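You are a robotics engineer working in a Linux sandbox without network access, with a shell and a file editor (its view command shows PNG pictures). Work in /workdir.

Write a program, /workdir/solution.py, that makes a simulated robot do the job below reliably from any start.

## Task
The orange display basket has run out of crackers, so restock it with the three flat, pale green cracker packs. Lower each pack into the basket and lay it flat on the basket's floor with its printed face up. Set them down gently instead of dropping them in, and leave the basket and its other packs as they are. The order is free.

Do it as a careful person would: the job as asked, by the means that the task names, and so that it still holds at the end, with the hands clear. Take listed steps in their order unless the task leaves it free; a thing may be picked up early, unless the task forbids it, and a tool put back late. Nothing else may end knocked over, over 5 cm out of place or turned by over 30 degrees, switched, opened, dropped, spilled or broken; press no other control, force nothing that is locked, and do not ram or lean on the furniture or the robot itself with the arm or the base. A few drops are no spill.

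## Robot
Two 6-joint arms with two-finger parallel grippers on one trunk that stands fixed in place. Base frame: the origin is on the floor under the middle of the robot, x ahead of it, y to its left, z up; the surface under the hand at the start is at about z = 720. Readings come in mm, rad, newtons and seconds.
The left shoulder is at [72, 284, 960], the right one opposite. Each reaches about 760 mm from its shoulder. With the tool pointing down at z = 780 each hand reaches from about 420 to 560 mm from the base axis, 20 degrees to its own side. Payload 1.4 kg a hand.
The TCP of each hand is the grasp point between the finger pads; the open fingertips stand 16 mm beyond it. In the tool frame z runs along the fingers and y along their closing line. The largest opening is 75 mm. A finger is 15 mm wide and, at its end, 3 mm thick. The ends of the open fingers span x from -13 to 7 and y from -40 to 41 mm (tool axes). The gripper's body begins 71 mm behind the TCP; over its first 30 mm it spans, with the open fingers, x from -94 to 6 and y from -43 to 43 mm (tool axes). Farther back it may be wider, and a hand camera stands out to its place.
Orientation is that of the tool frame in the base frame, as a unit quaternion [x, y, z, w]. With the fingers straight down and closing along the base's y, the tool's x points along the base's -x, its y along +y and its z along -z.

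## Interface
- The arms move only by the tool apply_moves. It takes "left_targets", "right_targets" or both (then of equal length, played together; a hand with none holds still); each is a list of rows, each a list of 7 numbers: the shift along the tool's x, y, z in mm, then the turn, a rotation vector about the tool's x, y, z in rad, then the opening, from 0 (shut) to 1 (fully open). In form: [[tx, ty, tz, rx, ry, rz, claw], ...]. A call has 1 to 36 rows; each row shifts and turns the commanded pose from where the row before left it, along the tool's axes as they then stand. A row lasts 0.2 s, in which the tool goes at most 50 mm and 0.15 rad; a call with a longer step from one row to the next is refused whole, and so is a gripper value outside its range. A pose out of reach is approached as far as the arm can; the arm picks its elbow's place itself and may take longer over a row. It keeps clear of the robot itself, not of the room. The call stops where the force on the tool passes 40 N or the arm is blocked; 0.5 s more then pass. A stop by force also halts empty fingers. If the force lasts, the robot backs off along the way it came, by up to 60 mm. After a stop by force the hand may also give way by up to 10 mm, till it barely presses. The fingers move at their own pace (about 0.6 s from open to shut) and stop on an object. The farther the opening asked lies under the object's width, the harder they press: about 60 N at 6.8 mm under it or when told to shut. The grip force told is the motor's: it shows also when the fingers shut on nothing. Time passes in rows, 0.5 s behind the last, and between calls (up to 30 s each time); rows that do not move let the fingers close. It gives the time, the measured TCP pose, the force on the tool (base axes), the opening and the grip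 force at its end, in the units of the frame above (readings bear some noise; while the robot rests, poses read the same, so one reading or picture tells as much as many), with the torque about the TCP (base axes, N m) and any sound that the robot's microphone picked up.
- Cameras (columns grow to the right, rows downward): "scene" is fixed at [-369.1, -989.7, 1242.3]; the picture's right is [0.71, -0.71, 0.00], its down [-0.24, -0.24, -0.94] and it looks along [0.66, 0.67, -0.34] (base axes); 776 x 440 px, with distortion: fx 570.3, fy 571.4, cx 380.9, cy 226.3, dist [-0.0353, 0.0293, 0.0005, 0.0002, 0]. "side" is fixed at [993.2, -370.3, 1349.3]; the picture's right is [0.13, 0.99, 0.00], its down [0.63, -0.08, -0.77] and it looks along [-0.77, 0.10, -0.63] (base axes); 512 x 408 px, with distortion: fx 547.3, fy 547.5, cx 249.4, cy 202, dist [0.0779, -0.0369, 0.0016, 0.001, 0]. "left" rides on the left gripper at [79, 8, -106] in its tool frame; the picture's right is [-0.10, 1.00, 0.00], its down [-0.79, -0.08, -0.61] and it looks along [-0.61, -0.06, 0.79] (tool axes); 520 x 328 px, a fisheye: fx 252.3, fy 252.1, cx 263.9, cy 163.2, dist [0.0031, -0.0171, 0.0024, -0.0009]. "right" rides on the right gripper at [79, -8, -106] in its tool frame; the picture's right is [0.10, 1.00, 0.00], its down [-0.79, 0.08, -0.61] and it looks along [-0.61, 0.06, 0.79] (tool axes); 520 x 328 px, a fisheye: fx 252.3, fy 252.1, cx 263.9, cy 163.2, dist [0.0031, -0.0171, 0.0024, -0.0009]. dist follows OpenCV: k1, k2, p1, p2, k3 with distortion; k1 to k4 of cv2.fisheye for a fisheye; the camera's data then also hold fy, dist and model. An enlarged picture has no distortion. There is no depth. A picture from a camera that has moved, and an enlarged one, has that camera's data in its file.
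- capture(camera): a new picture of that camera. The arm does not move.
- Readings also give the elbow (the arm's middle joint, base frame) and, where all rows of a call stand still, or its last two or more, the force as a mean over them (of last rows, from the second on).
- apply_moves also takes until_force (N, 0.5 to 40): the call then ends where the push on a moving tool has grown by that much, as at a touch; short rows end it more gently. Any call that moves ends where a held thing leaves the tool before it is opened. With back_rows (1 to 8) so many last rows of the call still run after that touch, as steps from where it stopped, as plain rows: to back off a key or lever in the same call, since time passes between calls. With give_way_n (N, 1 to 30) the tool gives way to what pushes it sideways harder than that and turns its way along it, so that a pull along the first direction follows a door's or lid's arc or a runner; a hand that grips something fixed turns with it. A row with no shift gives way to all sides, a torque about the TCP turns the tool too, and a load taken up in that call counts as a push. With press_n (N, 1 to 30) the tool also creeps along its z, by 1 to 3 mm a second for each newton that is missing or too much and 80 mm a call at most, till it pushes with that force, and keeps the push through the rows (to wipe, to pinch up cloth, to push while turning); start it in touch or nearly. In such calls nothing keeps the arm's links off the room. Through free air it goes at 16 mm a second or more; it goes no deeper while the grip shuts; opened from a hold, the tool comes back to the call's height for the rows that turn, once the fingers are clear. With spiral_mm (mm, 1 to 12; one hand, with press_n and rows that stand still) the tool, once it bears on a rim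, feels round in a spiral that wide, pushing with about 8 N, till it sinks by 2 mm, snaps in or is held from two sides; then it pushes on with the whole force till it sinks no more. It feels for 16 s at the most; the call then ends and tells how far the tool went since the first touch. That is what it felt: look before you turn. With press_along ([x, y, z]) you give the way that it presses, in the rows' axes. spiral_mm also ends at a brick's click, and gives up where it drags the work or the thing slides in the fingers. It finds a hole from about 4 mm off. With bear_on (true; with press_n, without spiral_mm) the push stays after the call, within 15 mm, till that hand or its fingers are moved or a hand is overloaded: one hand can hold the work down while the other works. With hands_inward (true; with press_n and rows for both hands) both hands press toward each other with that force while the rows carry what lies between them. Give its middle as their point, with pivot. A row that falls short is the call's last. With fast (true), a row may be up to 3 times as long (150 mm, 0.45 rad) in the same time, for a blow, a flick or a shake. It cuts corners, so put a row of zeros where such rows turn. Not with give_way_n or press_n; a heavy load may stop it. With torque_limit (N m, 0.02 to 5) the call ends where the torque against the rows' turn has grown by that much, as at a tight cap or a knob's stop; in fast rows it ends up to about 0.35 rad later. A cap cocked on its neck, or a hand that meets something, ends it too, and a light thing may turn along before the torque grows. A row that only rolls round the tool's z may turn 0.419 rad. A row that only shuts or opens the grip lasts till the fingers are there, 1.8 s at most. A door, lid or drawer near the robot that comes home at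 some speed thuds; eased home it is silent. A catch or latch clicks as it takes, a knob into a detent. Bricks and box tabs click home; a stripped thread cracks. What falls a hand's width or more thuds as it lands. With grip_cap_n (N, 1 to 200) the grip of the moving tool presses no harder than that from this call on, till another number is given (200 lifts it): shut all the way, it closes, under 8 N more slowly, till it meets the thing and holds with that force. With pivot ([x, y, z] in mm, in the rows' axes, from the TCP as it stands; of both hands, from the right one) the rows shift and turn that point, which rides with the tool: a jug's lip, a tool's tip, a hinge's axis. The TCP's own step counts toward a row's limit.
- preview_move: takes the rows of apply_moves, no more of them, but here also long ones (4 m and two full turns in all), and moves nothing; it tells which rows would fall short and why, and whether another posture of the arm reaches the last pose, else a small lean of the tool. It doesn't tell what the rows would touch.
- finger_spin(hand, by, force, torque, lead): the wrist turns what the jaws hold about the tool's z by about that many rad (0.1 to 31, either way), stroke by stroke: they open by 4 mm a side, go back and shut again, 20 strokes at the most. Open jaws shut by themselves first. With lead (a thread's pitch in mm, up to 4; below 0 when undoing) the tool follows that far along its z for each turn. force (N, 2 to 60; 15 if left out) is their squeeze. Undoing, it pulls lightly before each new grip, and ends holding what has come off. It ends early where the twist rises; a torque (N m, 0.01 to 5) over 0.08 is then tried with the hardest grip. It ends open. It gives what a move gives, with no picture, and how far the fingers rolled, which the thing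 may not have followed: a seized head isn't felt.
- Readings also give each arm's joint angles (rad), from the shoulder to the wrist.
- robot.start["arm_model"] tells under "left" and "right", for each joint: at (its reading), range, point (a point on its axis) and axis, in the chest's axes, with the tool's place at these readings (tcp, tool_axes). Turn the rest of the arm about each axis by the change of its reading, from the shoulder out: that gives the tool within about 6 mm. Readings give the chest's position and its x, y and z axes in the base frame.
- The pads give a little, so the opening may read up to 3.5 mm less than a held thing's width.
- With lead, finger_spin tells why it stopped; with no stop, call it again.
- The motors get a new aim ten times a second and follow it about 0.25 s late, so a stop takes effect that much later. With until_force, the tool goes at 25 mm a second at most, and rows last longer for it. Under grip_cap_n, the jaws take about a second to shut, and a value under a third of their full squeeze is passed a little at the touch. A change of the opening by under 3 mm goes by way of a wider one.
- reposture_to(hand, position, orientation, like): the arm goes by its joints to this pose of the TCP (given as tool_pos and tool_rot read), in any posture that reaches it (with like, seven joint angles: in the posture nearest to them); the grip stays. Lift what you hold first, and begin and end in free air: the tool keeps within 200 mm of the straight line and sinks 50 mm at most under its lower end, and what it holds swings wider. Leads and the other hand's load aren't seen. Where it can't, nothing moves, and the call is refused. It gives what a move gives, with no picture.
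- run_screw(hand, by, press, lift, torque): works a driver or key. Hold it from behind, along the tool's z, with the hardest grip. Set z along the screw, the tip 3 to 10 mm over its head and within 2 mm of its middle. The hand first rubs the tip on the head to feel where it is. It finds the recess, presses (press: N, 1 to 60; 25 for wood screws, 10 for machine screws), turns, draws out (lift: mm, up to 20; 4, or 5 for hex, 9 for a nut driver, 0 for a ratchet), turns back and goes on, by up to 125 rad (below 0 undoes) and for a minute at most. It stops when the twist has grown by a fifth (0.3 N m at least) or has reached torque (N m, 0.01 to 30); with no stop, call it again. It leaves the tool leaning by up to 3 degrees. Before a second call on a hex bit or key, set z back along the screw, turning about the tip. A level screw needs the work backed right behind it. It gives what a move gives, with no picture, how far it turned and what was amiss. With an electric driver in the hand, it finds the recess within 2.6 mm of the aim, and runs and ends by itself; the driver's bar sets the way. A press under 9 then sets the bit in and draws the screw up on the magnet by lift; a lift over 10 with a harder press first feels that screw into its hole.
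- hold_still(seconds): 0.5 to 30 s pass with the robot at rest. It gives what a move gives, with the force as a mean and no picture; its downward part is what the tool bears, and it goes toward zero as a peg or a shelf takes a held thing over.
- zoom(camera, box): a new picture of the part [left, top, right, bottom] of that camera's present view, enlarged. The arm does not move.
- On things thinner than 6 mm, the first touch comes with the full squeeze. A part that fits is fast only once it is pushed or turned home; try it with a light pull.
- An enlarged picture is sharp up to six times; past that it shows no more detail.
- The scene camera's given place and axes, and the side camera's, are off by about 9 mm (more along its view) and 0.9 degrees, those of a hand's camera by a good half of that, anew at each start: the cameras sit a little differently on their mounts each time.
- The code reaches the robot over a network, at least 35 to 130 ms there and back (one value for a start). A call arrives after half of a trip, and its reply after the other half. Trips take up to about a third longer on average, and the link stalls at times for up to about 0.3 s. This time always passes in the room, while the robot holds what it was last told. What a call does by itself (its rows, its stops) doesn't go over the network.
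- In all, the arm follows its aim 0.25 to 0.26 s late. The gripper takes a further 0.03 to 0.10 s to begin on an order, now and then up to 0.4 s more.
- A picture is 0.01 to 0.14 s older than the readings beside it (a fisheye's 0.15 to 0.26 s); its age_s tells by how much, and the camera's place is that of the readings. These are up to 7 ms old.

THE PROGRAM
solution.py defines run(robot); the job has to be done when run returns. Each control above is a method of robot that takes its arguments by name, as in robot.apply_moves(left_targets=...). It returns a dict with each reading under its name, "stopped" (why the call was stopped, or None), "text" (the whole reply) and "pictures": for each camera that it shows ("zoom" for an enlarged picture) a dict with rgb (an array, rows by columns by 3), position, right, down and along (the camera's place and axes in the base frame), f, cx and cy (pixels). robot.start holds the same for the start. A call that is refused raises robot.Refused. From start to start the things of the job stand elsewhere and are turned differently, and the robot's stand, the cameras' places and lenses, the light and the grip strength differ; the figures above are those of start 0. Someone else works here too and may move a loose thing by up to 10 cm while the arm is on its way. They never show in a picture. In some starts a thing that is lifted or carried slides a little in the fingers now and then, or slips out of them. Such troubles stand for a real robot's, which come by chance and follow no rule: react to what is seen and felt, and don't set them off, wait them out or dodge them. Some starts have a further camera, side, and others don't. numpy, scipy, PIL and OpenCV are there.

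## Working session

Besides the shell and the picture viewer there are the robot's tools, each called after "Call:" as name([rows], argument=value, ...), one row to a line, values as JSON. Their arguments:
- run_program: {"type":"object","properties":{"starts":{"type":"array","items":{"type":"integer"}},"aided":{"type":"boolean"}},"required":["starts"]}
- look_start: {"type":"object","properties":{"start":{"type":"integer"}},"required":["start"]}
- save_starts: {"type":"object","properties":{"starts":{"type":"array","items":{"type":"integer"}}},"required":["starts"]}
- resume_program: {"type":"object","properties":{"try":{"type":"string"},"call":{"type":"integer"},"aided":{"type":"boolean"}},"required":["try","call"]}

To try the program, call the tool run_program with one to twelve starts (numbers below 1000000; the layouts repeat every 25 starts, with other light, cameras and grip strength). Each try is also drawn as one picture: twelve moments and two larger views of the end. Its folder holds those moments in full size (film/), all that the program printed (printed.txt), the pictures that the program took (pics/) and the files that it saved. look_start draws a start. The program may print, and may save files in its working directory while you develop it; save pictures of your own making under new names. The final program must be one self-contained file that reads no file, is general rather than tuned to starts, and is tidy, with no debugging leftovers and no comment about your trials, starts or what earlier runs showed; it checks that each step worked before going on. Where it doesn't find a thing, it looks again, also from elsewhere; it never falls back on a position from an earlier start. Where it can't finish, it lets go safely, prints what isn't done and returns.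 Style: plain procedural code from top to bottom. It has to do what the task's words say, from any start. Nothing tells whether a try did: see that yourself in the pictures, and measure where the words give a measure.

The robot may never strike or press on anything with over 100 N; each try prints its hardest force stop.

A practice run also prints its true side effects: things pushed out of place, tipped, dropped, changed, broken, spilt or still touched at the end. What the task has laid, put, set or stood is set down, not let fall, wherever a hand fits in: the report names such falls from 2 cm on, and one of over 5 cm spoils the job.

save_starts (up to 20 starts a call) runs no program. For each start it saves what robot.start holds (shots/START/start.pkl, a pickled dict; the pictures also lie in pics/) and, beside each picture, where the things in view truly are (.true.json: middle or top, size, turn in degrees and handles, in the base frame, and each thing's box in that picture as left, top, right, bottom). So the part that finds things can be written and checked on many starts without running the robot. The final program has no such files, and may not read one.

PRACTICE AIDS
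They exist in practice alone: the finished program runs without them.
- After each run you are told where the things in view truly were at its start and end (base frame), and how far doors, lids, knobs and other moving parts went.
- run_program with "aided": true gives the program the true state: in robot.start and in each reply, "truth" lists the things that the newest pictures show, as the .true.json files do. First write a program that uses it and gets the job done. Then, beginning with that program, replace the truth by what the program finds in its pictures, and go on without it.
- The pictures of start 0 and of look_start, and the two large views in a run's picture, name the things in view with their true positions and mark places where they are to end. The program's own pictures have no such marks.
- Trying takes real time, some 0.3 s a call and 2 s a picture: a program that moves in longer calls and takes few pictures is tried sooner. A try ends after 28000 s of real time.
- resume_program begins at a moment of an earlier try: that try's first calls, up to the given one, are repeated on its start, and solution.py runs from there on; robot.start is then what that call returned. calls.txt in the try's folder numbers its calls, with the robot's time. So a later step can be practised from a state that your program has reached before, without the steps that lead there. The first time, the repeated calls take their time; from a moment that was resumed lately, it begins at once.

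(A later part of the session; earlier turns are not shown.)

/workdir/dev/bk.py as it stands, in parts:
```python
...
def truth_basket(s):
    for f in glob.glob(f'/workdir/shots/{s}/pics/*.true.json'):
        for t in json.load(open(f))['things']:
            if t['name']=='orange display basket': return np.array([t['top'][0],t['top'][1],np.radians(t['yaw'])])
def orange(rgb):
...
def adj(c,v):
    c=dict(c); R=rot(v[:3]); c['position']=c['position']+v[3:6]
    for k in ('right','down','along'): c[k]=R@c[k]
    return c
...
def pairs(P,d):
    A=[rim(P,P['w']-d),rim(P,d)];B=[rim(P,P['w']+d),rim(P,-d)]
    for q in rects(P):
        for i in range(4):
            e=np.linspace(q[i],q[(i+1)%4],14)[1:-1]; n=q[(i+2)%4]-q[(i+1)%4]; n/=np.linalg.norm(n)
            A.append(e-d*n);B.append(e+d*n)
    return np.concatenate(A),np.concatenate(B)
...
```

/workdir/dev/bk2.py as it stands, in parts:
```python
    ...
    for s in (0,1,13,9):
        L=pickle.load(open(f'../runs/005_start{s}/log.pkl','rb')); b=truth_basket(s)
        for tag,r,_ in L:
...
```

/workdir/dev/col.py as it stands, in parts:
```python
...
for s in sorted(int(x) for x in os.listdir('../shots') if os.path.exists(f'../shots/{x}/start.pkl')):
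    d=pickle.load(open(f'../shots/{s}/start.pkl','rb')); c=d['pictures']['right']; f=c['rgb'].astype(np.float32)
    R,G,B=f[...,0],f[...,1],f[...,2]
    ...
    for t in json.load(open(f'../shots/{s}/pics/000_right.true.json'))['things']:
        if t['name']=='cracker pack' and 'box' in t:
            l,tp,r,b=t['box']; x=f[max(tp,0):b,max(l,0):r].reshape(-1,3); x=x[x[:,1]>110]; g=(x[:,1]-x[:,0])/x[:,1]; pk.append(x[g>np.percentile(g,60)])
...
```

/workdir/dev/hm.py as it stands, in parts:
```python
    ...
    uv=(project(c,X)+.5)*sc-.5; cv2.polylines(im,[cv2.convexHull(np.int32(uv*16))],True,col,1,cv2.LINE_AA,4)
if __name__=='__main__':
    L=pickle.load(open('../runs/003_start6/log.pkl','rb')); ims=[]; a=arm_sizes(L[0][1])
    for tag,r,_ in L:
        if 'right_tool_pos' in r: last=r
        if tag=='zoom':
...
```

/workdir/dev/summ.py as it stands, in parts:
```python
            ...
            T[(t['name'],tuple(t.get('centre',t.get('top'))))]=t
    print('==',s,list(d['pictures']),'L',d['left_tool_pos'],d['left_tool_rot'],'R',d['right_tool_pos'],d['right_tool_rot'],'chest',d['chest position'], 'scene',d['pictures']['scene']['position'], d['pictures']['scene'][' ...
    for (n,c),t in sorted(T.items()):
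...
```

```bash
mkdir -p /workdir/src && cd /workdir/src && cat > p1_geometry.py <<'E'
"""Restock the orange display basket with the three pale green cracker packs.

The right hand does the work and finds everything with its own camera; the left hand is parked.
Lengths are in mm and angles in rad. The place of a thing is [x, y, z of its underside, yaw].
"""
import itertools

import cv2
import numpy as np
from scipy.ndimage import map_coordinates
from scipy.optimize import least_squares
from scipy.spatial import cKDTree
from scipy.spatial.transform import Rotation

TABLE_Z = 720.0
PACK_COUNT = 3
PACK_HALF = np.array([46.0, 34.0])
PACK_THICK = 11.0

BASKET_HALF = np.array([184.0, 147.0])      # inside of the walls, at their foot
BASKET_FLARE = 0.118                        # the walls lean out by this much for each mm of height
BASKET_CORNER = 46.0
BASKET_LIP = 27.0
BASKET_HEIGHT = 165.0
FLOOR_HALF = np.array([176.0, 125.0])       # the flat mesh floor
FLOOR_Z = TABLE_Z + 6.0

OPENING = 75.0
TIP = 16.0                                  # the fingertips stand this far beyond the TCP
TIP_CORNERS = np.array([[4.0, -38.7, TIP], [4.0, 38.7, TIP]])
UP = np.array([0.0, 0.0, 1.0])


# ---------------------------------------------------------------- geometry

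def turn(vector):
    return cv2.Rodrigues(np.asarray(vector, float))[0]


def turn_vector(matrix):
    return Rotation.from_matrix(matrix).as_rotvec()


def yawed(angle):
    return turn(UP * angle)


def unit(vectors):
    return vectors / np.maximum(np.linalg.norm(vectors, axis=-1, keepdims=True), 1e-9)


def nearest_yaw(yaw, like):
    """A pack has the same outline after half a turn: give the yaw that is nearest to like."""
    return like + (yaw - like + np.pi / 2) % np.pi - np.pi / 2


def hand_axes(heading, lean=0.0):
    """Tool axes with a level closing line and the fingers leaning from straight down toward heading."""
    return yawed(heading) @ turn([0, -lean, 0]) @ np.diag([-1.0, 1.0, -1.0])


def to_base(place, points):
    return np.asarray(points) @ yawed(place[3]).T + place[:3]


def to_local(place, points):
    return (np.asarray(points) - place[:3]) @ yawed(place[3])


def grid(*values):
    return np.array(list(itertools.product(*values)), float)


def along_loop(corners, spacing):
    """Evenly spaced points on a closed polygon, and its direction at each."""
    sides = np.roll(corners, -1, axis=0) - corners
    ends = np.cumsum(np.linalg.norm(sides, axis=1))
    walked = np.arange(spacing / 2, ends[-1], spacing)
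    side = np.searchsorted(ends, walked)
    tangents = unit(sides)[side]
    return (corners + sides)[side] - tangents * (ends[side] - walked)[:, None], tangents


# ---------------------------------------------------------------- shapes

PACK_HULL = np.vstack([grid([-46, 46], [-33.5, 33.5], [5.5]),
                       grid([-38, 38], [-33, 33], [3, 8]),
                       grid([-36, 36], [-30.5, 30.5], [0, PACK_THICK])])


def basket_foot(spacing):
    """Points round the foot of the wall, the outward direction and the wall's height at each."""
    corners = [[*((BASKET_HALF - BASKET_CORNER) * np.sign([np.cos(a), np.sin(a)])
                  + BASKET_CORNER * np.array([np.cos(a), np.sin(a)])), 0.0]
               for a in np.radians(np.arange(2.5, 360, 5))]
    foot, tangents = along_loop(np.array(corners), spacing)
    heights = np.interp(foot[:, 1], [-147, -135, -109, -84], [76, 107, 149, BASKET_HEIGHT])
    return foot, np.cross(tangents, UP), heights[:, None]


def basket_edges(_eye=None):
    """Borders of the basket's solid parts: points, tangents and the direction to the open side."""
    foot, outward, heights = basket_foot(10)
    inner = foot + heights * (UP + BASKET_FLARE * outward)
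    tangents = unit(np.roll(inner, -1, axis=0) - np.roll(inner, 1, axis=0))
    edges = [(inner, tangents, -outward), (inner + BASKET_LIP * outward - 3 * UP, tangents, outward)]
    windows = [[[side * (BASKET_HALF[0] + BASKET_FLARE * z), y, z]
                for y, z in [(-77, 24), (96, 24), (106, 140), (-83, 140)]] for side in (-1, 1)]
    windows.append([[x, BASKET_HALF[1] + BASKET_FLARE * z, z]
                    for x, z in [(-146, 17), (146, 17), (151, 140), (-151, 140)]])
    windows.append([[*(FLOOR_HALF * signs), FLOOR_Z - TABLE_Z] for signs in [(1, 1), (-1, 1), (-1, -1), (1, -1)]])
    for window in np.array(windows):
        points, tangents = along_loop(window, 14)
        edges.append((points, tangents, unit(window.mean(axis=0) - points)))
    return [np.vstack(part) for part in zip(*edges)]


def pack_edges(eye):
    """A pack's outline as seen from eye: points, tangents and the outward direction."""
    ahead = unit(-eye)
    across = np.linalg.svd(ahead[None])[2][1:]
    flat = (PACK_HULL - eye) @ across.T / ((PACK_HULL - eye) @ ahead)[:, None]
    outline = PACK_HULL[cv2.convexHull(np.float32(flat * 1000), returnPoints=False).ravel()]
    points, tangents = along_loop(outline, 3)
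    return points, tangents, unit(points - UP * PACK_THICK / 2)


def finger_solids(width):
    """Convex pieces of the fingers and their rail, in the tool frame."""
    solids = [grid([-92, -8], np.linspace(-58, 58, 5), [-55, -100])]
    for side in (-1, 1):
        cuts = [grid(x, [side * width / 2, side * (width / 2 + thick)], z) for x, thick, z in
                [([-8, 4], 2.5, [TIP]), ([-20, 7], 5, [3]), ([-35, 7], 9, [-17]), ([-70, 7], 20, [-47, -60])]]
        solids += [np.vstack(pair) for pair in zip(cuts, cuts[1:])]
    return solids


E
cat > p2_vision.py <<'E'
# ---------------------------------------------------------------- pictures

def project(view, points):
    """Pixels at which points of the base frame show."""
    local = (np.asarray(points) - view["position"]) @ np.array([view["right"], view["down"], view["along"]]).T
    if view.get("model") == "fisheye":
        radius = np.maximum(np.hypot(local[..., 0], local[..., 1]), 1e-9)
        angle = np.minimum(np.arctan2(radius, local[..., 2]), 1.5)
        scale = angle * np.polyval([*view["dist"][::-1], 1.0], angle ** 2) / radius
    else:
        scale = 1 / np.maximum(local[..., 2], 1.0)
    return local[..., :2] * scale[..., None] * [view["f"], view.get("fy", view["f"])] + [view["cx"], view["cy"]]


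def sample(image, pixels):
    return map_coordinates(image, [pixels[..., 1], pixels[..., 0]], order=1, output=np.float32)


def in_sight(view, pixels):
    return sample(view["clear"], pixels) > 0.99


def disc(size):
    return cv2.getStructuringElement(cv2.MORPH_ELLIPSE, (size, size))


def ramp(values, zero, one):
    return np.clip((values - zero) / (one - zero), 0, 1)


def table_gains(rgb):
    """Gains that make the table, the largest pale surface in the picture, a neutral grey."""
    colours = rgb.reshape(-1, 3).astype(float)
    high, low = colours.max(axis=1), colours.min(axis=1)
    pale = (high > 0.7 * np.percentile(high, 85)) & (high < 252) & (low > 0.7 * high)
    if pale.sum() < 500:
        return np.ones(3)
    tint = np.median(colours[pale] / colours[pale, 1:2], axis=0)
    return tint.max() / tint


def make_view(picture, tcp, axes, width, gains, mount_shift):
    """A hand picture with balanced colours, its true place on the hand and a mask of what the hand leaves clear."""
    view = dict(picture, tcp=tcp, axes=axes, position=picture["position"] + axes @ mount_shift)
    view["colour"] = cv2.GaussianBlur(np.float32(np.minimum(picture["rgb"] * gains, 255)), (0, 0), 0.8)
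    clear = np.ones(picture["rgb"].shape[:2], np.uint8)
    if view.get("model") == "fisheye":
        rows, columns = np.indices(clear.shape)
        clear[np.hypot(columns - view["cx"], rows - view["cy"]) > 1.02 * view["f"]] = 0
    for solid in finger_solids(width):
        cv2.fillConvexPoly(clear, cv2.convexHull(np.int32(project(view, tcp + solid @ axes.T))), 0)
    view["clear"] = cv2.erode(clear, disc(7))
    red, green, blue = cv2.split(view["colour"])
    over_red, over_blue = (green - red) / (green + 10), (green - blue) / (green + 10)
    view["green"] = (ramp(np.minimum(over_red, 0.02 + 1.4 * over_blue), 0.01, 0.12)
                     * ramp(np.maximum(over_red, over_blue), 0.55, 0.4) * ramp(green, 35, 60))
    return view


def warm_colours(view):
    """How much each pixel is the yellow orange of the basket, and how much a red orange."""
    red, green, blue = cv2.split(view["colour"])
    hue = (green - blue) / np.maximum(red - blue, 1)
    strong = ramp((red - blue) / (red + 10), 0.3, 0.7) * ramp(red, 35, 65)
    return strong * ramp(hue, 0.44, 0.52) * ramp(hue, 1.15, 1.05), strong * ramp(hue, 0.47, 0.41)


def solid_orange(view):
    return cv2.morphologyEx(warm_colours(view)[0], cv2.MORPH_OPEN, disc(7))


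def mount_shift_from(picture, tcp, axes):
    """How far the camera sits off its given place (tool axes), from the open fingertips in an enlarged picture."""
    light = cv2.GaussianBlur(np.float32(picture["rgb"].max(axis=2)), (0, 0), 0.8)
    rays = []
    for corner in TIP_CORNERS:
        tip, root = np.int32(project(picture, tcp + np.array([corner, corner * [0, 1.08, -1]]) @ axes.T))
        finger = np.median(light[root[1] - 6:root[1] + 7, root[0] - 6:root[0] + 7])
        behind = np.percentile(light[max(tip[1] - 80, 0):tip[1] - 45, tip[0] - 40:tip[0] + 40], 20)
        if behind < 1.6 * finger:
            return None
        dark = cv2.morphologyEx(np.uint8(light < (finger + behind) / 2), cv2.MORPH_OPEN, disc(3))
        labels = cv2.connectedComponents(dark)[1]
        rows, columns = np.nonzero((labels == labels[root[1], root[0]])[:root[1]])
        if len(rows) == 0:
            return None
        column, row = columns[rows <= rows.min() + 2].mean(), rows.min() - 0.5
        ray = (picture["along"] * picture["f"] + picture["right"] * (column - picture["cx"])
               + picture["down"] * (row - picture["cy"]))
        rays.append(unit(ray @ axes))
    across = [np.eye(3) - np.outer(ray, ray) for ray in rays]
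    eye = np.linalg.solve(sum(across), sum(a @ corner for a, corner in zip(across, TIP_CORNERS)))
    shift = eye - (picture["position"] - tcp) @ axes
    misses = np.linalg.norm(across[0] @ (eye - TIP_CORNERS[0]))
    return shift if misses < 1.2 and np.linalg.norm(shift) < 18 else None


# ---------------------------------------------------------------- finding things

def fit_shape(view, image, edges_of, guess, reaches, height_doubt=6.0, tilt_doubt=0.04):
    """Pull a shape's edges onto the steps in image, searching as many mm to each side as reaches lists.

    Gives the place, the tilt (a turn about the TCP by which the thing seems off level; for a level
    thing it is the error of the hand's reading), and the shares of the edges that are seen and matched.
    """
    def pixels(state, points):
        return project(view, (to_base(state, points) - view["tcp"]) @ turn([*state[4:], 0]).T + view["tcp"])

    prior = np.array([*guess[:4], 0.0, 0.0])
    doubt = np.array([40, 40, height_doubt, 0.4, tilt_doubt, tilt_doubt])
    state = prior
    for reach in reaches:
        eye = to_local(state, (view["position"] - view["tcp"]) @ turn([*state[4:], 0]) + view["tcp"])
        points, tangents, outward = edges_of(eye)
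        at = pixels(state, points)
        normals = unit(pixels(state, points + tangents) - at)[:, ::-1] * [1, -1]
        normals *= np.sign(np.sum(normals * (pixels(state, points + outward) - at), axis=1))[:, None]
        scale = view["f"] / np.median(np.linalg.norm(points - eye, axis=1))
        span = max(reach * scale, 3.0)
        offsets = np.arange(-span, span + 0.1, 0.25)
        probes = at[:, None] + offsets[:, None] * normals[:, None]
        before, after = probes - 2 * normals[:, None], probes + 2 * normals[:, None]
        steps = (sample(image, before) - sample(image, after)) * in_sight(view, before) * in_sight(view, after)
        best = np.argmax(steps * (1 - 0.4 * (offsets / span) ** 2), axis=1)
        strength = steps[np.arange(len(at)), best]
        weights = np.maximum(steps - 0.6 * strength[:, None], 0) * (np.abs(offsets - offsets[best, None]) < 4) + 1e-9
        found = at + normals * (weights @ offsets / weights.sum(axis=1))[:, None]
        seen = in_sight(view, at - 3 * normals) & in_sight(view, at + 3 * normals)
        used = seen & (strength > 0.25)
        noise = max(0.15 * span, 0.8)

        def misses(change):
            return np.sum((pixels(prior + change * doubt, points) - found) * normals, axis=1)[used] / noise

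        def cost(change):
            miss = misses(change)
            return np.concatenate([0.6 * np.sign(miss) * np.sqrt(np.log1p(miss ** 2)), change])

        change = least_squares(cost, (state - prior) / doubt, method="lm", max_nfev=150).x
        state = prior + change * doubt
    matched = np.sum(np.abs(misses(change)) < 2)
    return {"place": state[:4], "tilt": np.array([*state[4:], 0.0]), "seen": seen.mean(), "matched": matched / len(at)}


def fit_pack(view, guess, **doubts):
    """The pack near guess, or None if the picture doesn't bear it out."""
    fit = fit_shape(view, view["green"], pack_edges, guess, (14, 8, 4, 3), **doubts)
    return fit if fit["matched"] > max(0.4, 0.6 * fit["seen"]) else None


def find_packs(view, level):
    """All packs that the view shows lying flat at about that height."""
    cell = 4.0
    xs, ys = np.meshgrid(np.arange(150, 900, cell), np.arange(-800, 300, cell))
    pixels = project(view, np.stack([xs, ys, np.full_like(xs, level + 8)], axis=-1))
    green = sample(view["green"], pixels) * in_sight(view, pixels)
    reach = np.arange(-20, 21) * cell
    around = grid(reach, reach, [0])[:, [1, 0, 2]]
    yaws = np.radians(np.arange(0, 180, 10))
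    scores = []
    for yaw in yaws:
        outside = np.max(np.abs((around @ yawed(yaw))[:, :2]) - PACK_HALF, axis=1).reshape(len(reach), -1)
        inside, ring = (outside < 0) * (1.0 + (outside > -12)), (outside > 3) & (outside < 15)
        scores.append(cv2.filter2D(green, -1, np.float32(inside / inside.sum() - ring / ring.sum())))
    score, which = np.max(scores, axis=0), np.argmax(scores, axis=0)
    packs = []
    for _ in range(8):
        peak = np.unravel_index(score.argmax(), score.shape)
        if score[peak] < 0.3:
            break
        score[np.hypot(xs - xs[peak], ys - ys[peak]) < 58] = 0
        fits = [fit_pack(view, [xs[peak], ys[peak], level, yaws[which[peak]] + extra]) for extra in (0, np.pi / 2)]
        packs += sorted(filter(None, fits), key=lambda fit: -fit["matched"])[:1]
    return distinct(packs)


def distinct(packs):
    """Keep the best sighting of each pack."""
    kept = []
    for pack in sorted(packs, key=lambda fit: -fit["matched"]):
        if all(np.linalg.norm(pack["place"][:2] - other["place"][:2]) > 50 for other in kept):
            kept.append(pack)
    return kept


def fit_basket(view, guess):
    """The basket near guess, or None if the picture doesn't bear it out."""
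    fit = fit_shape(view, solid_orange(view), basket_edges, [*guess[:2], TABLE_Z, guess[3]], (28, 18, 12, 8, 8))
    return fit if fit["matched"] > max(0.1, 0.3 * fit["seen"]) else None


def find_basket(view):
    """Search the whole table for the basket's lip, then fit the likeliest places."""
    orange = cv2.GaussianBlur(solid_orange(view) * view["clear"], (0, 0), 7)
    foot, outward, heights = basket_foot(36)
    lip = foot + heights * (UP + BASKET_FLARE * outward) + outward * BASKET_LIP / 2
    rings = np.stack([lip, lip + 45 * outward, foot * 0.7])
    centres = grid(np.arange(300, 720, 20), np.arange(-360, 260, 20), [TABLE_Z])
    guesses = []
    for yaw in np.radians(np.arange(0, 360, 6)):
        on, beyond, within = sample(orange, project(view, centres[:, None, None] + rings @ yawed(yaw).T)).sum(axis=2).T
        score = on - beyond - 0.5 * within
        guesses.append((score.max(), [*centres[score.argmax()], yaw]))
    peaks = [guess for i, guess in enumerate(guesses) if guesses[i - 1][0] <= guess[0] >= guesses[(i + 1) % len(guesses)][0]]
    fits = [fit_basket(view, place) for _, place in sorted(peaks, reverse=True)[:6]]
    return max(filter(None, fits), key=lambda fit: fit["matched"], default=None)


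def find_stock(sightings):
    """Top points (basket frame) of the packs that stand in the basket, from (view, basket fit) pairs."""
    cells = grid(np.arange(-184, 185, 4), np.arange(-148, 149, 4), [FLOOR_Z - TABLE_Z])
    tops = []
    for kind, height in (("red", 57), ("lilac", 70)):
        hits, looks = np.zeros(len(cells)), np.zeros(len(cells))
        for view, fit in sightings:
            red, green, blue = cv2.split(view["colour"])
            mask = warm_colours(view)[1] > 0.5 if kind == "red" else (blue > 1.07 * green + 3) & (red > 0.97 * green)
            mask = cv2.morphologyEx(np.uint8(mask), cv2.MORPH_OPEN, disc(3))
            mask = cv2.dilate(cv2.morphologyEx(mask, cv2.MORPH_CLOSE, disc(13)), disc(5))
            for share in (0.3, 0.6, 0.9):
                level = to_base(fit["place"], cells + UP * height * share) - view["tcp"]
                pixels = project(view, level @ turn(fit["tilt"]).T + view["tcp"])
                looks += in_sight(view, pixels)
                hits += in_sight(view, pixels) * sample(mask, pixels)
        tops.append(cells[(hits >= 2) & (hits > 0.75 * looks)] + UP * height)
    return np.vstack(tops)


E
cd ../dev && cat > tv.py <<'E'
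import pickle,sys,time,json,glob
exec(open('../src/p1_geometry.py').read()+open('../src/p2_vision.py').read())
np.set_printoptions(precision=1,suppress=True,linewidth=200)
def truth(s):
    T={}
    for f in glob.glob(f'/workdir/shots/{s}/pics/*.true.json'):
        for t in json.load(open(f))['things']: T[(t['name'],tuple(t.get('centre',t.get('top'))))]=t
    return [np.array([*t['centre'][:2],720,np.radians(t['yaw'])]) for t in T.values() if t['name']=='cracker pack'],[np.array([*t['top'][:2],720,np.radians(t['yaw'])]) for t in T.values() if t['name']=='orange display basket'][0]
def pics(path):
    out=[]
    for tag,r,_ in pickle.load(open(path,'rb')):
        if 'right_tool_pos' in r: last=r
        c=r['pictures'].get('right') or (r['pictures'].get('zoom') if tag[:2] in('hz','zr') else None)
        if c is not None: out.append((tag,c,np.array(last['right_tool_pos']),Rotation.from_quat(last['right_tool_rot']).as_matrix(),last['right_width']))
    return out
def drawfit(im,view,fit,edges,col=(0,0,255)):
    eye=to_local(fit['place'],view['position'])
    for u in project(view,(to_base(fit['place'],edges(eye)[0])-view['tcp'])@turn(fit['tilt']).T+view['tcp']): cv2.circle(im,tuple(np.int32(u*16)),12,col,-1,cv2.LINE_AA,4)
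if __name__=='__main__':
  ims=[]
  for s in (0,1,13,9):
    P=pics(f'../runs/005_start{s}/log.pkl'); TP,TB=truth(s)
    gains=table_gains([p for p in P if p[0]=='survey'][1][1]['rgb'])
    sh=[mount_shift_from(*p[1:4]) for p in P if p[0][:2]=='hz']; print('==',s,gains*100,sh)
    sh=np.median([x for x in sh if x is not None],0)
    sights=[]
    for tag,c,p,R,w in P:
        v=make_view(c,p,R,w,gains,sh); t=time.time()
        if tag in('basket',):
            f=find_basket(v); sights.append((v,f))
            print(tag,f and ((f['place']-TB)[:3],round((np.degrees(f['place'][3]-TB[3])+180)%360-180,1),np.degrees(f['tilt'][:2]),round(f['seen'],2),round(f['matched'],2)).__repr__().replace('np.float64','').replace('array',''),round(time.time()-t,1))
        elif tag!='start':
            F=find_packs(v,720); o=''
            for f in F:
                i=np.argmin([np.linalg.norm(f['place'][:2]-q[:2]) for q in TP]); q=TP[i]
                o+=f" | {i} {(f['place']-q)[:3]} {np.degrees(nearest_yaw(f['place'][3],q[3])-q[3]):.1f} {np.degrees(f['tilt'][:2])} {f['seen']:.2f} {f['matched']:.2f}"
            print(tag,o)
            if tag[:2]=='hz':
                im=c['rgb'][:,:,::-1].copy()
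                for f in F: drawfit(im,v,f,pack_edges)
                ims.append(im[100:480,70:450])
    st=find_stock([sights[i] for i in (0,2,3)]); im=np.zeros((380,380,3),np.uint8)
    for x,y,z in st: cv2.circle(im,(int(x)+190,190-int(y)),2,(255,128,255) if z>70 else (0,100,255),-1)
    cv2.line(im,(150,0),(150,380),(255,255,255)); cv2.rectangle(im,(96,296),(188,307),(255,255,255))
    ims.append(im)
  ims+=[ims[0]*0]*(-len(ims)%5)
  cv2.imwrite('a.png',np.vstack([np.hstack(ims[i:i+5]) for i in range(0,len(ims),5)]))
E
python3 tv.py
```

```text
== 0 [100.  104.  116.1] [None, array([-6.4,  2.8,  9.2])]
survey  | 2 [  3.8 -17.8  -4.3] -2.3 [-2.2  1.6] 1.00 1.00 | 1 [ -3.7 -18.9   0.2] -2.7 [-0.9  1.1] 1.00 0.97 | 0 [ -1.4 -13.2  -3.4] -2.7 [-1.1  0.9] 1.00 0.82
survey  | 2 [ 8.6 -8.5 -5. ] -2.2 [-1.7  1.3] 1.00 1.00 | 1 [ -5.1 -12.5   3.8] -3.2 [ 0.4 -0.4] 0.80 0.76 | 2 [390.2  95.8   0.6] -81.5 [-1.1  1.5] 0.72 0.72
survey  | 2 [10.2  0.3 -1.4] -2.4 [-1.3  1.3] 0.48 0.48
basket (([  2., -33.,   0.]), (-1.9), ([-3.4, -1.4]), (0.56), (0.21)) 1.2
basket (([ 3.3, -8.4,  1.4]), (-2.0), ([ 0.7, -0.8]), (0.46), (0.26)) 1.0
basket (([ 3.4, -4.7,  1.8]), (-2.5), ([-1.4, -0.2]), (0.62), (0.29)) 1.0
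basket (([  7.7, -19.5,   0.6]), (-2.1), ([0.1, 0.2]), (0.55), (0.26)) 1.1
basket (([14.3,  0.2,  2.2]), (-2.1), ([-5. ,  0.1]), (0.59), (0.18)) 1.1
hover0  | 2 [-1.2 -7.3 -6.2] -1.9 [-2.1  1. ] 1.00 0.96 | 0 [-3.5 -1.4 -1. ] -2.3 [-1.8  0.6] 0.70 0.70 | 0 [-128.3  589.4   -0.4] 12.5 [ 0.6 -0.2] 0.50 0.45
hover0  | 0 [ 6.6  6.7 -2.4] -2.8 [-0.9  1.3] 1.00 0.99 | 2 [ 0.8 -6.5 -7.6] -2.0 [-2.3  0.9] 0.95 0.92
hover0  | 2 [14.2  0.9 -9.4] 2.2 [1.9 3.3] 0.90 0.84 | 0 [31.8 39.  -4.2] -4.4 [-0.5  0.7] 0.79 0.76
hz0  | 0 [31.7 39.5 -3.4] -4.2 [-0.8  1.2] 0.81 0.79
hover1  | 1 [-1.5 -6.5 -1.5] -2.9 [-1.5  1.2] 1.00 1.00 | 2 [  6.1 -10.7  -3. ] -1.7 [-2.2  2.6] 0.69 0.69
hover1  | 1 [-0.5 -6.2 -1.8] -3.0 [-1.6  1.3] 1.00 1.00 | 2 [  5.2 -11.8  -3.9] -1.9 [-1.8  2.4] 0.71 0.71
hover1  | 1 [-0.5 -6.3 -2.8] -2.9 [-2.1  1.3] 1.00 1.00 | 2 [  3.9 -12.1  -3.6] -2.0 [-1.6  2.4] 0.58 0.58
hz1  | 1 [ 0.1 -6.4 -3.1] -2.9 [-2.4  1.5] 1.00 1.00
== 1 [100.  103.  115.1] [array([-9.3,  0.9,  6.7]), None]
survey  | 0 [-1.4  6.7 -3.2] 0.6 [0.1 0.8] 1.00 1.00 | 1 [-3.   6.2 -2. ] 0.5 [0.4 0.9] 1.00 1.00 | 2 [ 3.9  2.3 -1.9] 1.2 [1.4 1.7] 0.95 0.92
survey  | 1 [ 2.3  5.3 -2.6] 1.2 [0.4 1.3] 1.00 1.00 | 2 [ 4.1  2.5 -4. ] 1.1 [1.2 1.2] 1.00 0.90 | 0 [-4.6  6.9 -1.2] 1.1 [-0.3  0.1] 0.54 0.54
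survey  | 2 [ 4.  -0.1 -1.6] 1.3 [1.2 0.7] 0.56 0.56
basket (([-0.2,  4. ,  0.7]), (1.8), ([-1.4,  2.3]), (0.66), (0.31)) 0.9
basket (([ 8.2, -1.5, -2.5]), (0.9), ([0. , 1.9]), (0.5), (0.21)) 0.9
basket (([-1.5,  1.2, -4.6]), (0.7), ([-0.7,  1.9]), (0.46), (0.21)) 1.0
basket (([-15.8,   5.6, -15.2]), (1.0), ([-0.3, -6.7]), (0.5), (0.17)) 1.1
basket (([-1. ,  6.6, -0.7]), (1.1), ([-1.3,  2.3]), (0.69), (0.25)) 0.8
hover0  | 0 [-1.9  1.2 -2.6] 0.9 [ 1. -0.] 1.00 1.00 | 1 [ 2.4  3.8 -2.1] 1.0 [0.5 2. ] 0.87 0.86 | 2 [ 2.1  5.6 -2.5] 0.1 [0.3 1.8] 0.68 0.68
hover0  | 0 [ 0.2  0.8 -2. ] 0.9 [ 1.1 -0.1] 1.00 1.00 | 1 [ 2.3  4.2 -1.9] 1.1 [-0.2  1.5] 0.68 0.66 | 2 [ 4.3  5.7 -2.8] -0.1 [-0.5  2.1] 0.44 0.44
hover0  | 0 [ 1.7 -0.1 -2.5] 0.9 [ 1.5 -0.4] 1.00 1.00
hz0  | 0 [ 1.2  0.9 -2.3] 0.9 [ 1.  -0.5] 1.00 0.98
hover1  | 2 [ 5.2  1.1 -2.5] 1.6 [1.2 1.7] 1.00 1.00 | 1 [-1.7  1.6 -3.4] 1.2 [ 0.3 -0.1] 0.68 0.68
hover1  | 1 [ 4.5  1.1 -2.4] 1.3 [0.2 1.4] 0.96 0.96 | 2 [ 7.2  1.6 -4. ] 1.1 [0.5 1.7] 0.85 0.85
hover1  | 1 [ 5.2  0.4 -2.7] 1.2 [0.1 1.3] 1.00 0.96 | 2 [ 7.8  1.1 -5.9] 0.5 [-0.1  1.1] 0.64 0.64
hz1  | 1 [ 5.1  0.2 -3.1] 1.2 [0.6 1. ] 1.00 0.96
== 13 [100.  110.9 134.3] [array([ 1.2, -0.5, -2.3]), None]
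survey  | 2 [ 2.2 -0.2 -1.5] 0.4 [-0.8  1.5] 1.00 0.99 | 1 [-12.1  15.4  -6.5] -1.6 [-4.1 -1.5] 1.00 0.81 | 0 [-8.5  7.3  7.1] -1.2 [-2.7  0.4] 1.00 0.81
survey  | 2 [10.6  1.3 -2.7] 0.5 [-0.8  1.5] 1.00 0.99
survey  | 2 [ 8.3  5.8 -3.6] 0.2 [-1.3  0.8] 1.00 1.00
basket (([6.5, 6.6, 0.6]), (-0.4), ([-2.3,  1.6]), (0.69), (0.25)) 1.2
basket (([10.6, -2.9, -0.1]), (0.3), ([0.9, 1.1]), (0.41), (0.25)) 0.9
basket (([ 4.7, -1.6,  1.1]), (-0.2), ([0. , 1.2]), (0.51), (0.25)) 1.0
basket (([29.3, -5. ,  3.2]), (0.0), ([0.6, 3.8]), (0.56), (0.2)) 1.0
basket (([2.7, 7.1, 7.1]), (-0.5), ([-2.4,  0.9]), (0.62), (0.21)) 1.2
hover0  | 1 [ 1.6  4.2 -2.2] -0.7 [-2.8  0.9] 0.74 0.74
hover0  | 0 [3.3 0.4 2.5] -0.5 [-1.8  3.9] 1.00 0.83 | 1 [ 3.6 -2.4 -4.4] 1.0 [-0.   1.5] 0.64 0.57
hover0  | 0 [ 3.1  0.1 -1.3] -0.7 [-1.3  2.7] 1.00 0.92
hz0  | 0 [ 2.8  1.1 -1.9] -0.2 [-0.9  2.9] 1.00 0.99
hover1  | 2 [ 0.8  4.6 -4.1] 0.5 [-1.6  1.2] 0.87 0.87 | 1 [-5.5  2.8  1.2] -0.2 [-2.5 -0.8] 0.78 0.75 | 2 [331.5 189.9   2.8] -60.7 [2.2 3.3] 0.89 0.71 | 0 [0.7 7.  2.2] -0.7 [-4.3  0.9] 0.72 0.61
hover1  | 2 [ 0.7  4.4 -5.8] 1.0 [-1.   0.8] 0.99 0.99 | 1 [-3.1  4.1 -1. ] -0.1 [-2.5 -0.7] 1.00 0.98 | 0 [ 0.   6.4 -0.9] 0.7 [-5.4  0.6] 0.96 0.68 | 2 [300.6 178.3   1.4] -69.5 [-1.6 -0.4] 0.57 0.49
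hover1  | 1 [-1.2  3.5 -2. ] -0.1 [-1.4  0.9] 1.00 1.00 | 0 [0.2 2.  4.2] -0.8 [-4.2 -1.1] 0.87 0.85 | 2 [ 1.7  4.9 -6.4] 0.9 [-1.2  0.8] 0.90 0.83
hz1  | 1 [-1.6  4.2 -1.7] 0.0 [-1.6  0.9] 1.00 0.98
== 9 [100.  101.9 108.5] [array([-0.7, -1.6,  5.4]), None, array([-0.4, -1. ,  4.5])]
survey  | 2 [-5.2  6.4  4. ] 2.3 [-1.1 -2.5] 1.00 1.00 | 1 [-2.4  4.8  1.1] 1.9 [-1.1 -2.1] 1.00 1.00 | 0 [-5.9 -2.6  1.2] 1.9 [-0.7 -3. ] 1.00 0.99
survey  | 2 [3.8 0.3 2.6] 2.7 [-0.6 -3.4] 1.00 1.00 | 1 [3.4 2.6 2.1] 2.4 [-1.3 -2.8] 1.00 1.00 | 0 [17.9 -9.5 -0.3] 2.5 [ 0.  -0.2] 0.59 0.59
survey  | 1 [ 17.8 -14.6   2.7] 3.8 [ 1.2 -1. ] 0.60 0.60 | 2 [23.  -3.5  6.7] 1.7 [-1.5 -0.6] 0.48 0.48
basket (([ 4. , 12.5,  2.3]), (2.1), ([ 1. , -1.3]), (0.57), (0.24)) 1.0
basket (([-4.4, -3.3,  2.9]), (3.2), ([ 2.8, -2.8]), (0.55), (0.29)) 0.9
basket (([5.7, 1.1, 0.6]), (-177.5), ([ 3.5, -1.9]), (0.8), (0.25)) 1.1
basket (([-10.3,  19.9,   1. ]), (1.5), ([ 1.2, -0.9]), (0.51), (0.19)) 1.1
basket (([ 3. , 16.5,  7.9]), (2.5), ([-1. , -0.9]), (0.5), (0.22)) 0.9
hover0  | 0 [-1.6 -5.9 -0.7] 2.1 [ 0.  -3.6] 1.00 0.97 | 2 [-1.2  0.3 -2.1] 2.4 [ 0.3 -3.4] 0.94 0.94 | 1 [-5.4  0.   2.8] 2.7 [-0.1 -2.5] 0.55 0.55
hover0  | 0 [-0.8 -5.7 -1. ] 2.0 [-0.1 -4. ] 1.00 1.00 | 2 [2.3 1.2 1.7] 1.4 [-0.7 -0.7] 0.58 0.58 | 1 [-6.3  0.5  3. ] 2.7 [-0.4 -2.5] 0.44 0.44
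hover0  | 0 [ 0.5 -5.8 -1.7] 1.9 [-0.3 -4.4] 1.00 1.00
hz0  | 0 [ 0.6 -5.2 -1.7] 2.0 [-0.2 -4.4] 1.00 1.00
hover1  | 2 [ 6.8 -5.1  6.1] 2.9 [ 0.7 -3.7] 1.00 1.00 | 1 [ 2.5 -2.6  3.5] 2.5 [-0.9 -3.8] 1.00 1.00
hover1  | 1 [ 2.3 -2.2  2.4] 2.5 [-1.2 -3.8] 1.00 1.00 | 2 [ 6.4 -3.9  4.9] 3.2 [ 0.8 -3.7] 0.92 0.91
hover1  | 1 [ 3.4 -2.9  2.2] 2.5 [-1.5 -4.3] 1.00 1.00 | 2 [ 7.6 -4.5  4.2] 3.4 [ 0.8 -3.8] 0.76 0.73
hz1  | 1 [ 3.7 -3.   2.4] 2.4 [-1.1 -4.4] 1.00 0.95
hover2  | 1 [-2.  -3.7 10.9] 1.8 [-3.5 -3.3] 0.96 0.96 | 2 [10.1 -8.4  5.8] 2.0 [-0.8 -1.3] 0.72 0.72
hover2  | 2 [ 2.2 -5.8  4.6] 2.1 [-2.5 -3.8] 1.00 1.00 | 1 [-1.6 -6.1 11.1] 1.7 [-4.2 -3.1] 1.00 0.99
hover2  | 2 [ 2.9 -5.7  4. ] 2.3 [-2.2 -4.3] 1.00 0.98 | 1 [-0.9 -5.8 11.1] 1.3 [-4.7 -3.1] 0.93 0.92
hz2  | 2 [ 3.2 -5.5  4. ] 2.3 [-2.5 -4.2] 1.00 0.96
```

View /workdir/dev/a.png

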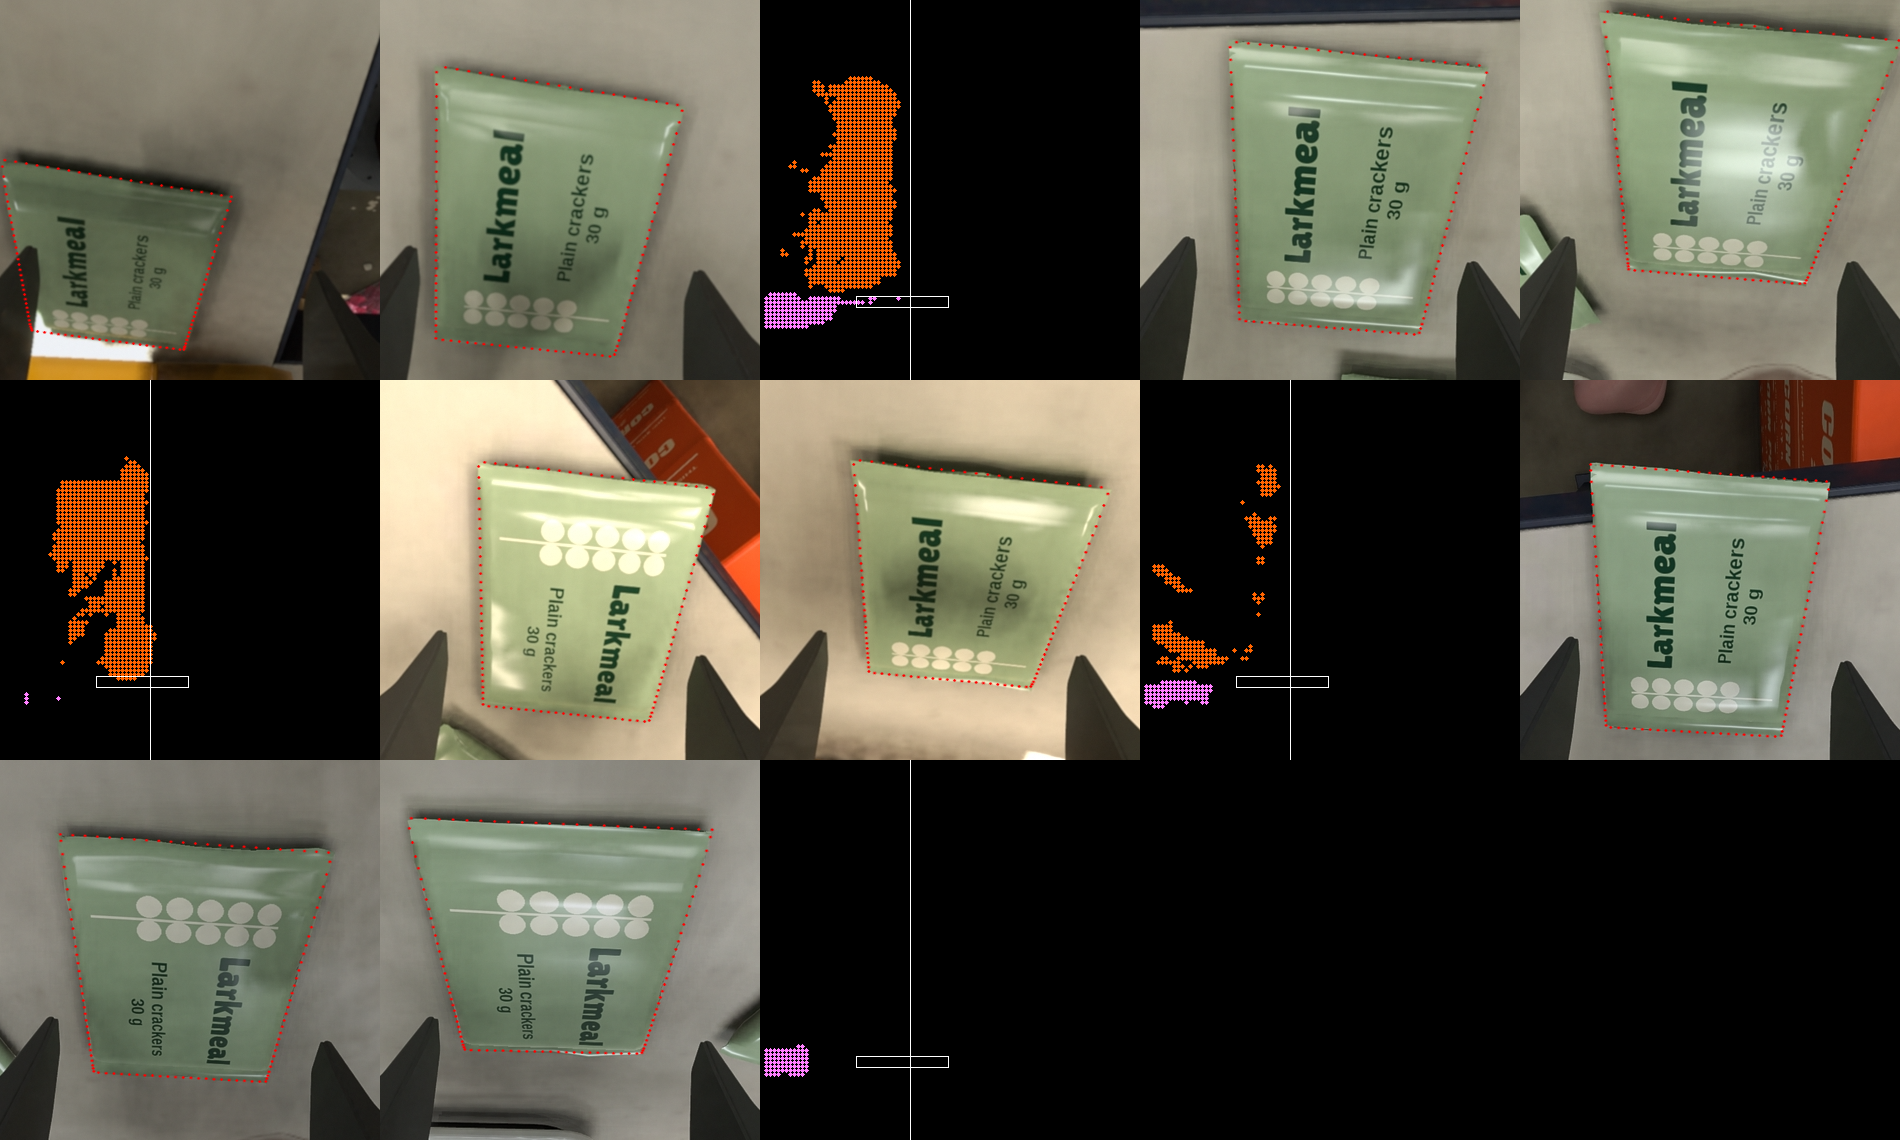

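```bash
cd /workdir
cd dev && cat > t2.py <<'E'
from tv import *
ims=[]
for s in (0,1,13,9):
    P=pics(f'../runs/005_start{s}/log.pkl'); TP,TB=truth(s)
    gains=table_gains([p for p in P if p[0]=='survey'][1][1]['rgb'])
    row=[]
    for tag,c,p,R,w in [[p for p in P if p[0]=='basket'][i] for i in (0,2,3,4)]:
        v=make_view(c,p,R,w,gains,np.zeros(3)); o,r=warm_colours(v)
        red, green, blue = cv2.split(v["colour"])
        im=np.stack([np.maximum(1-v['clear'],0)*.3+((blue > 1.07 * green + 3) & (red > 0.97 * green))*.7,solid_orange(v),np.maximum(o*.6,r)],-1)
        row.append(cv2.resize(np.uint8(im*255),None,fx=.75,fy=.75,interpolation=cv2.INTER_AREA))
    ims.append(np.hstack(row))
cv2.imwrite('a.png',np.vstack(ims))
E
python3 t2.py
```

```text
(no output)
```

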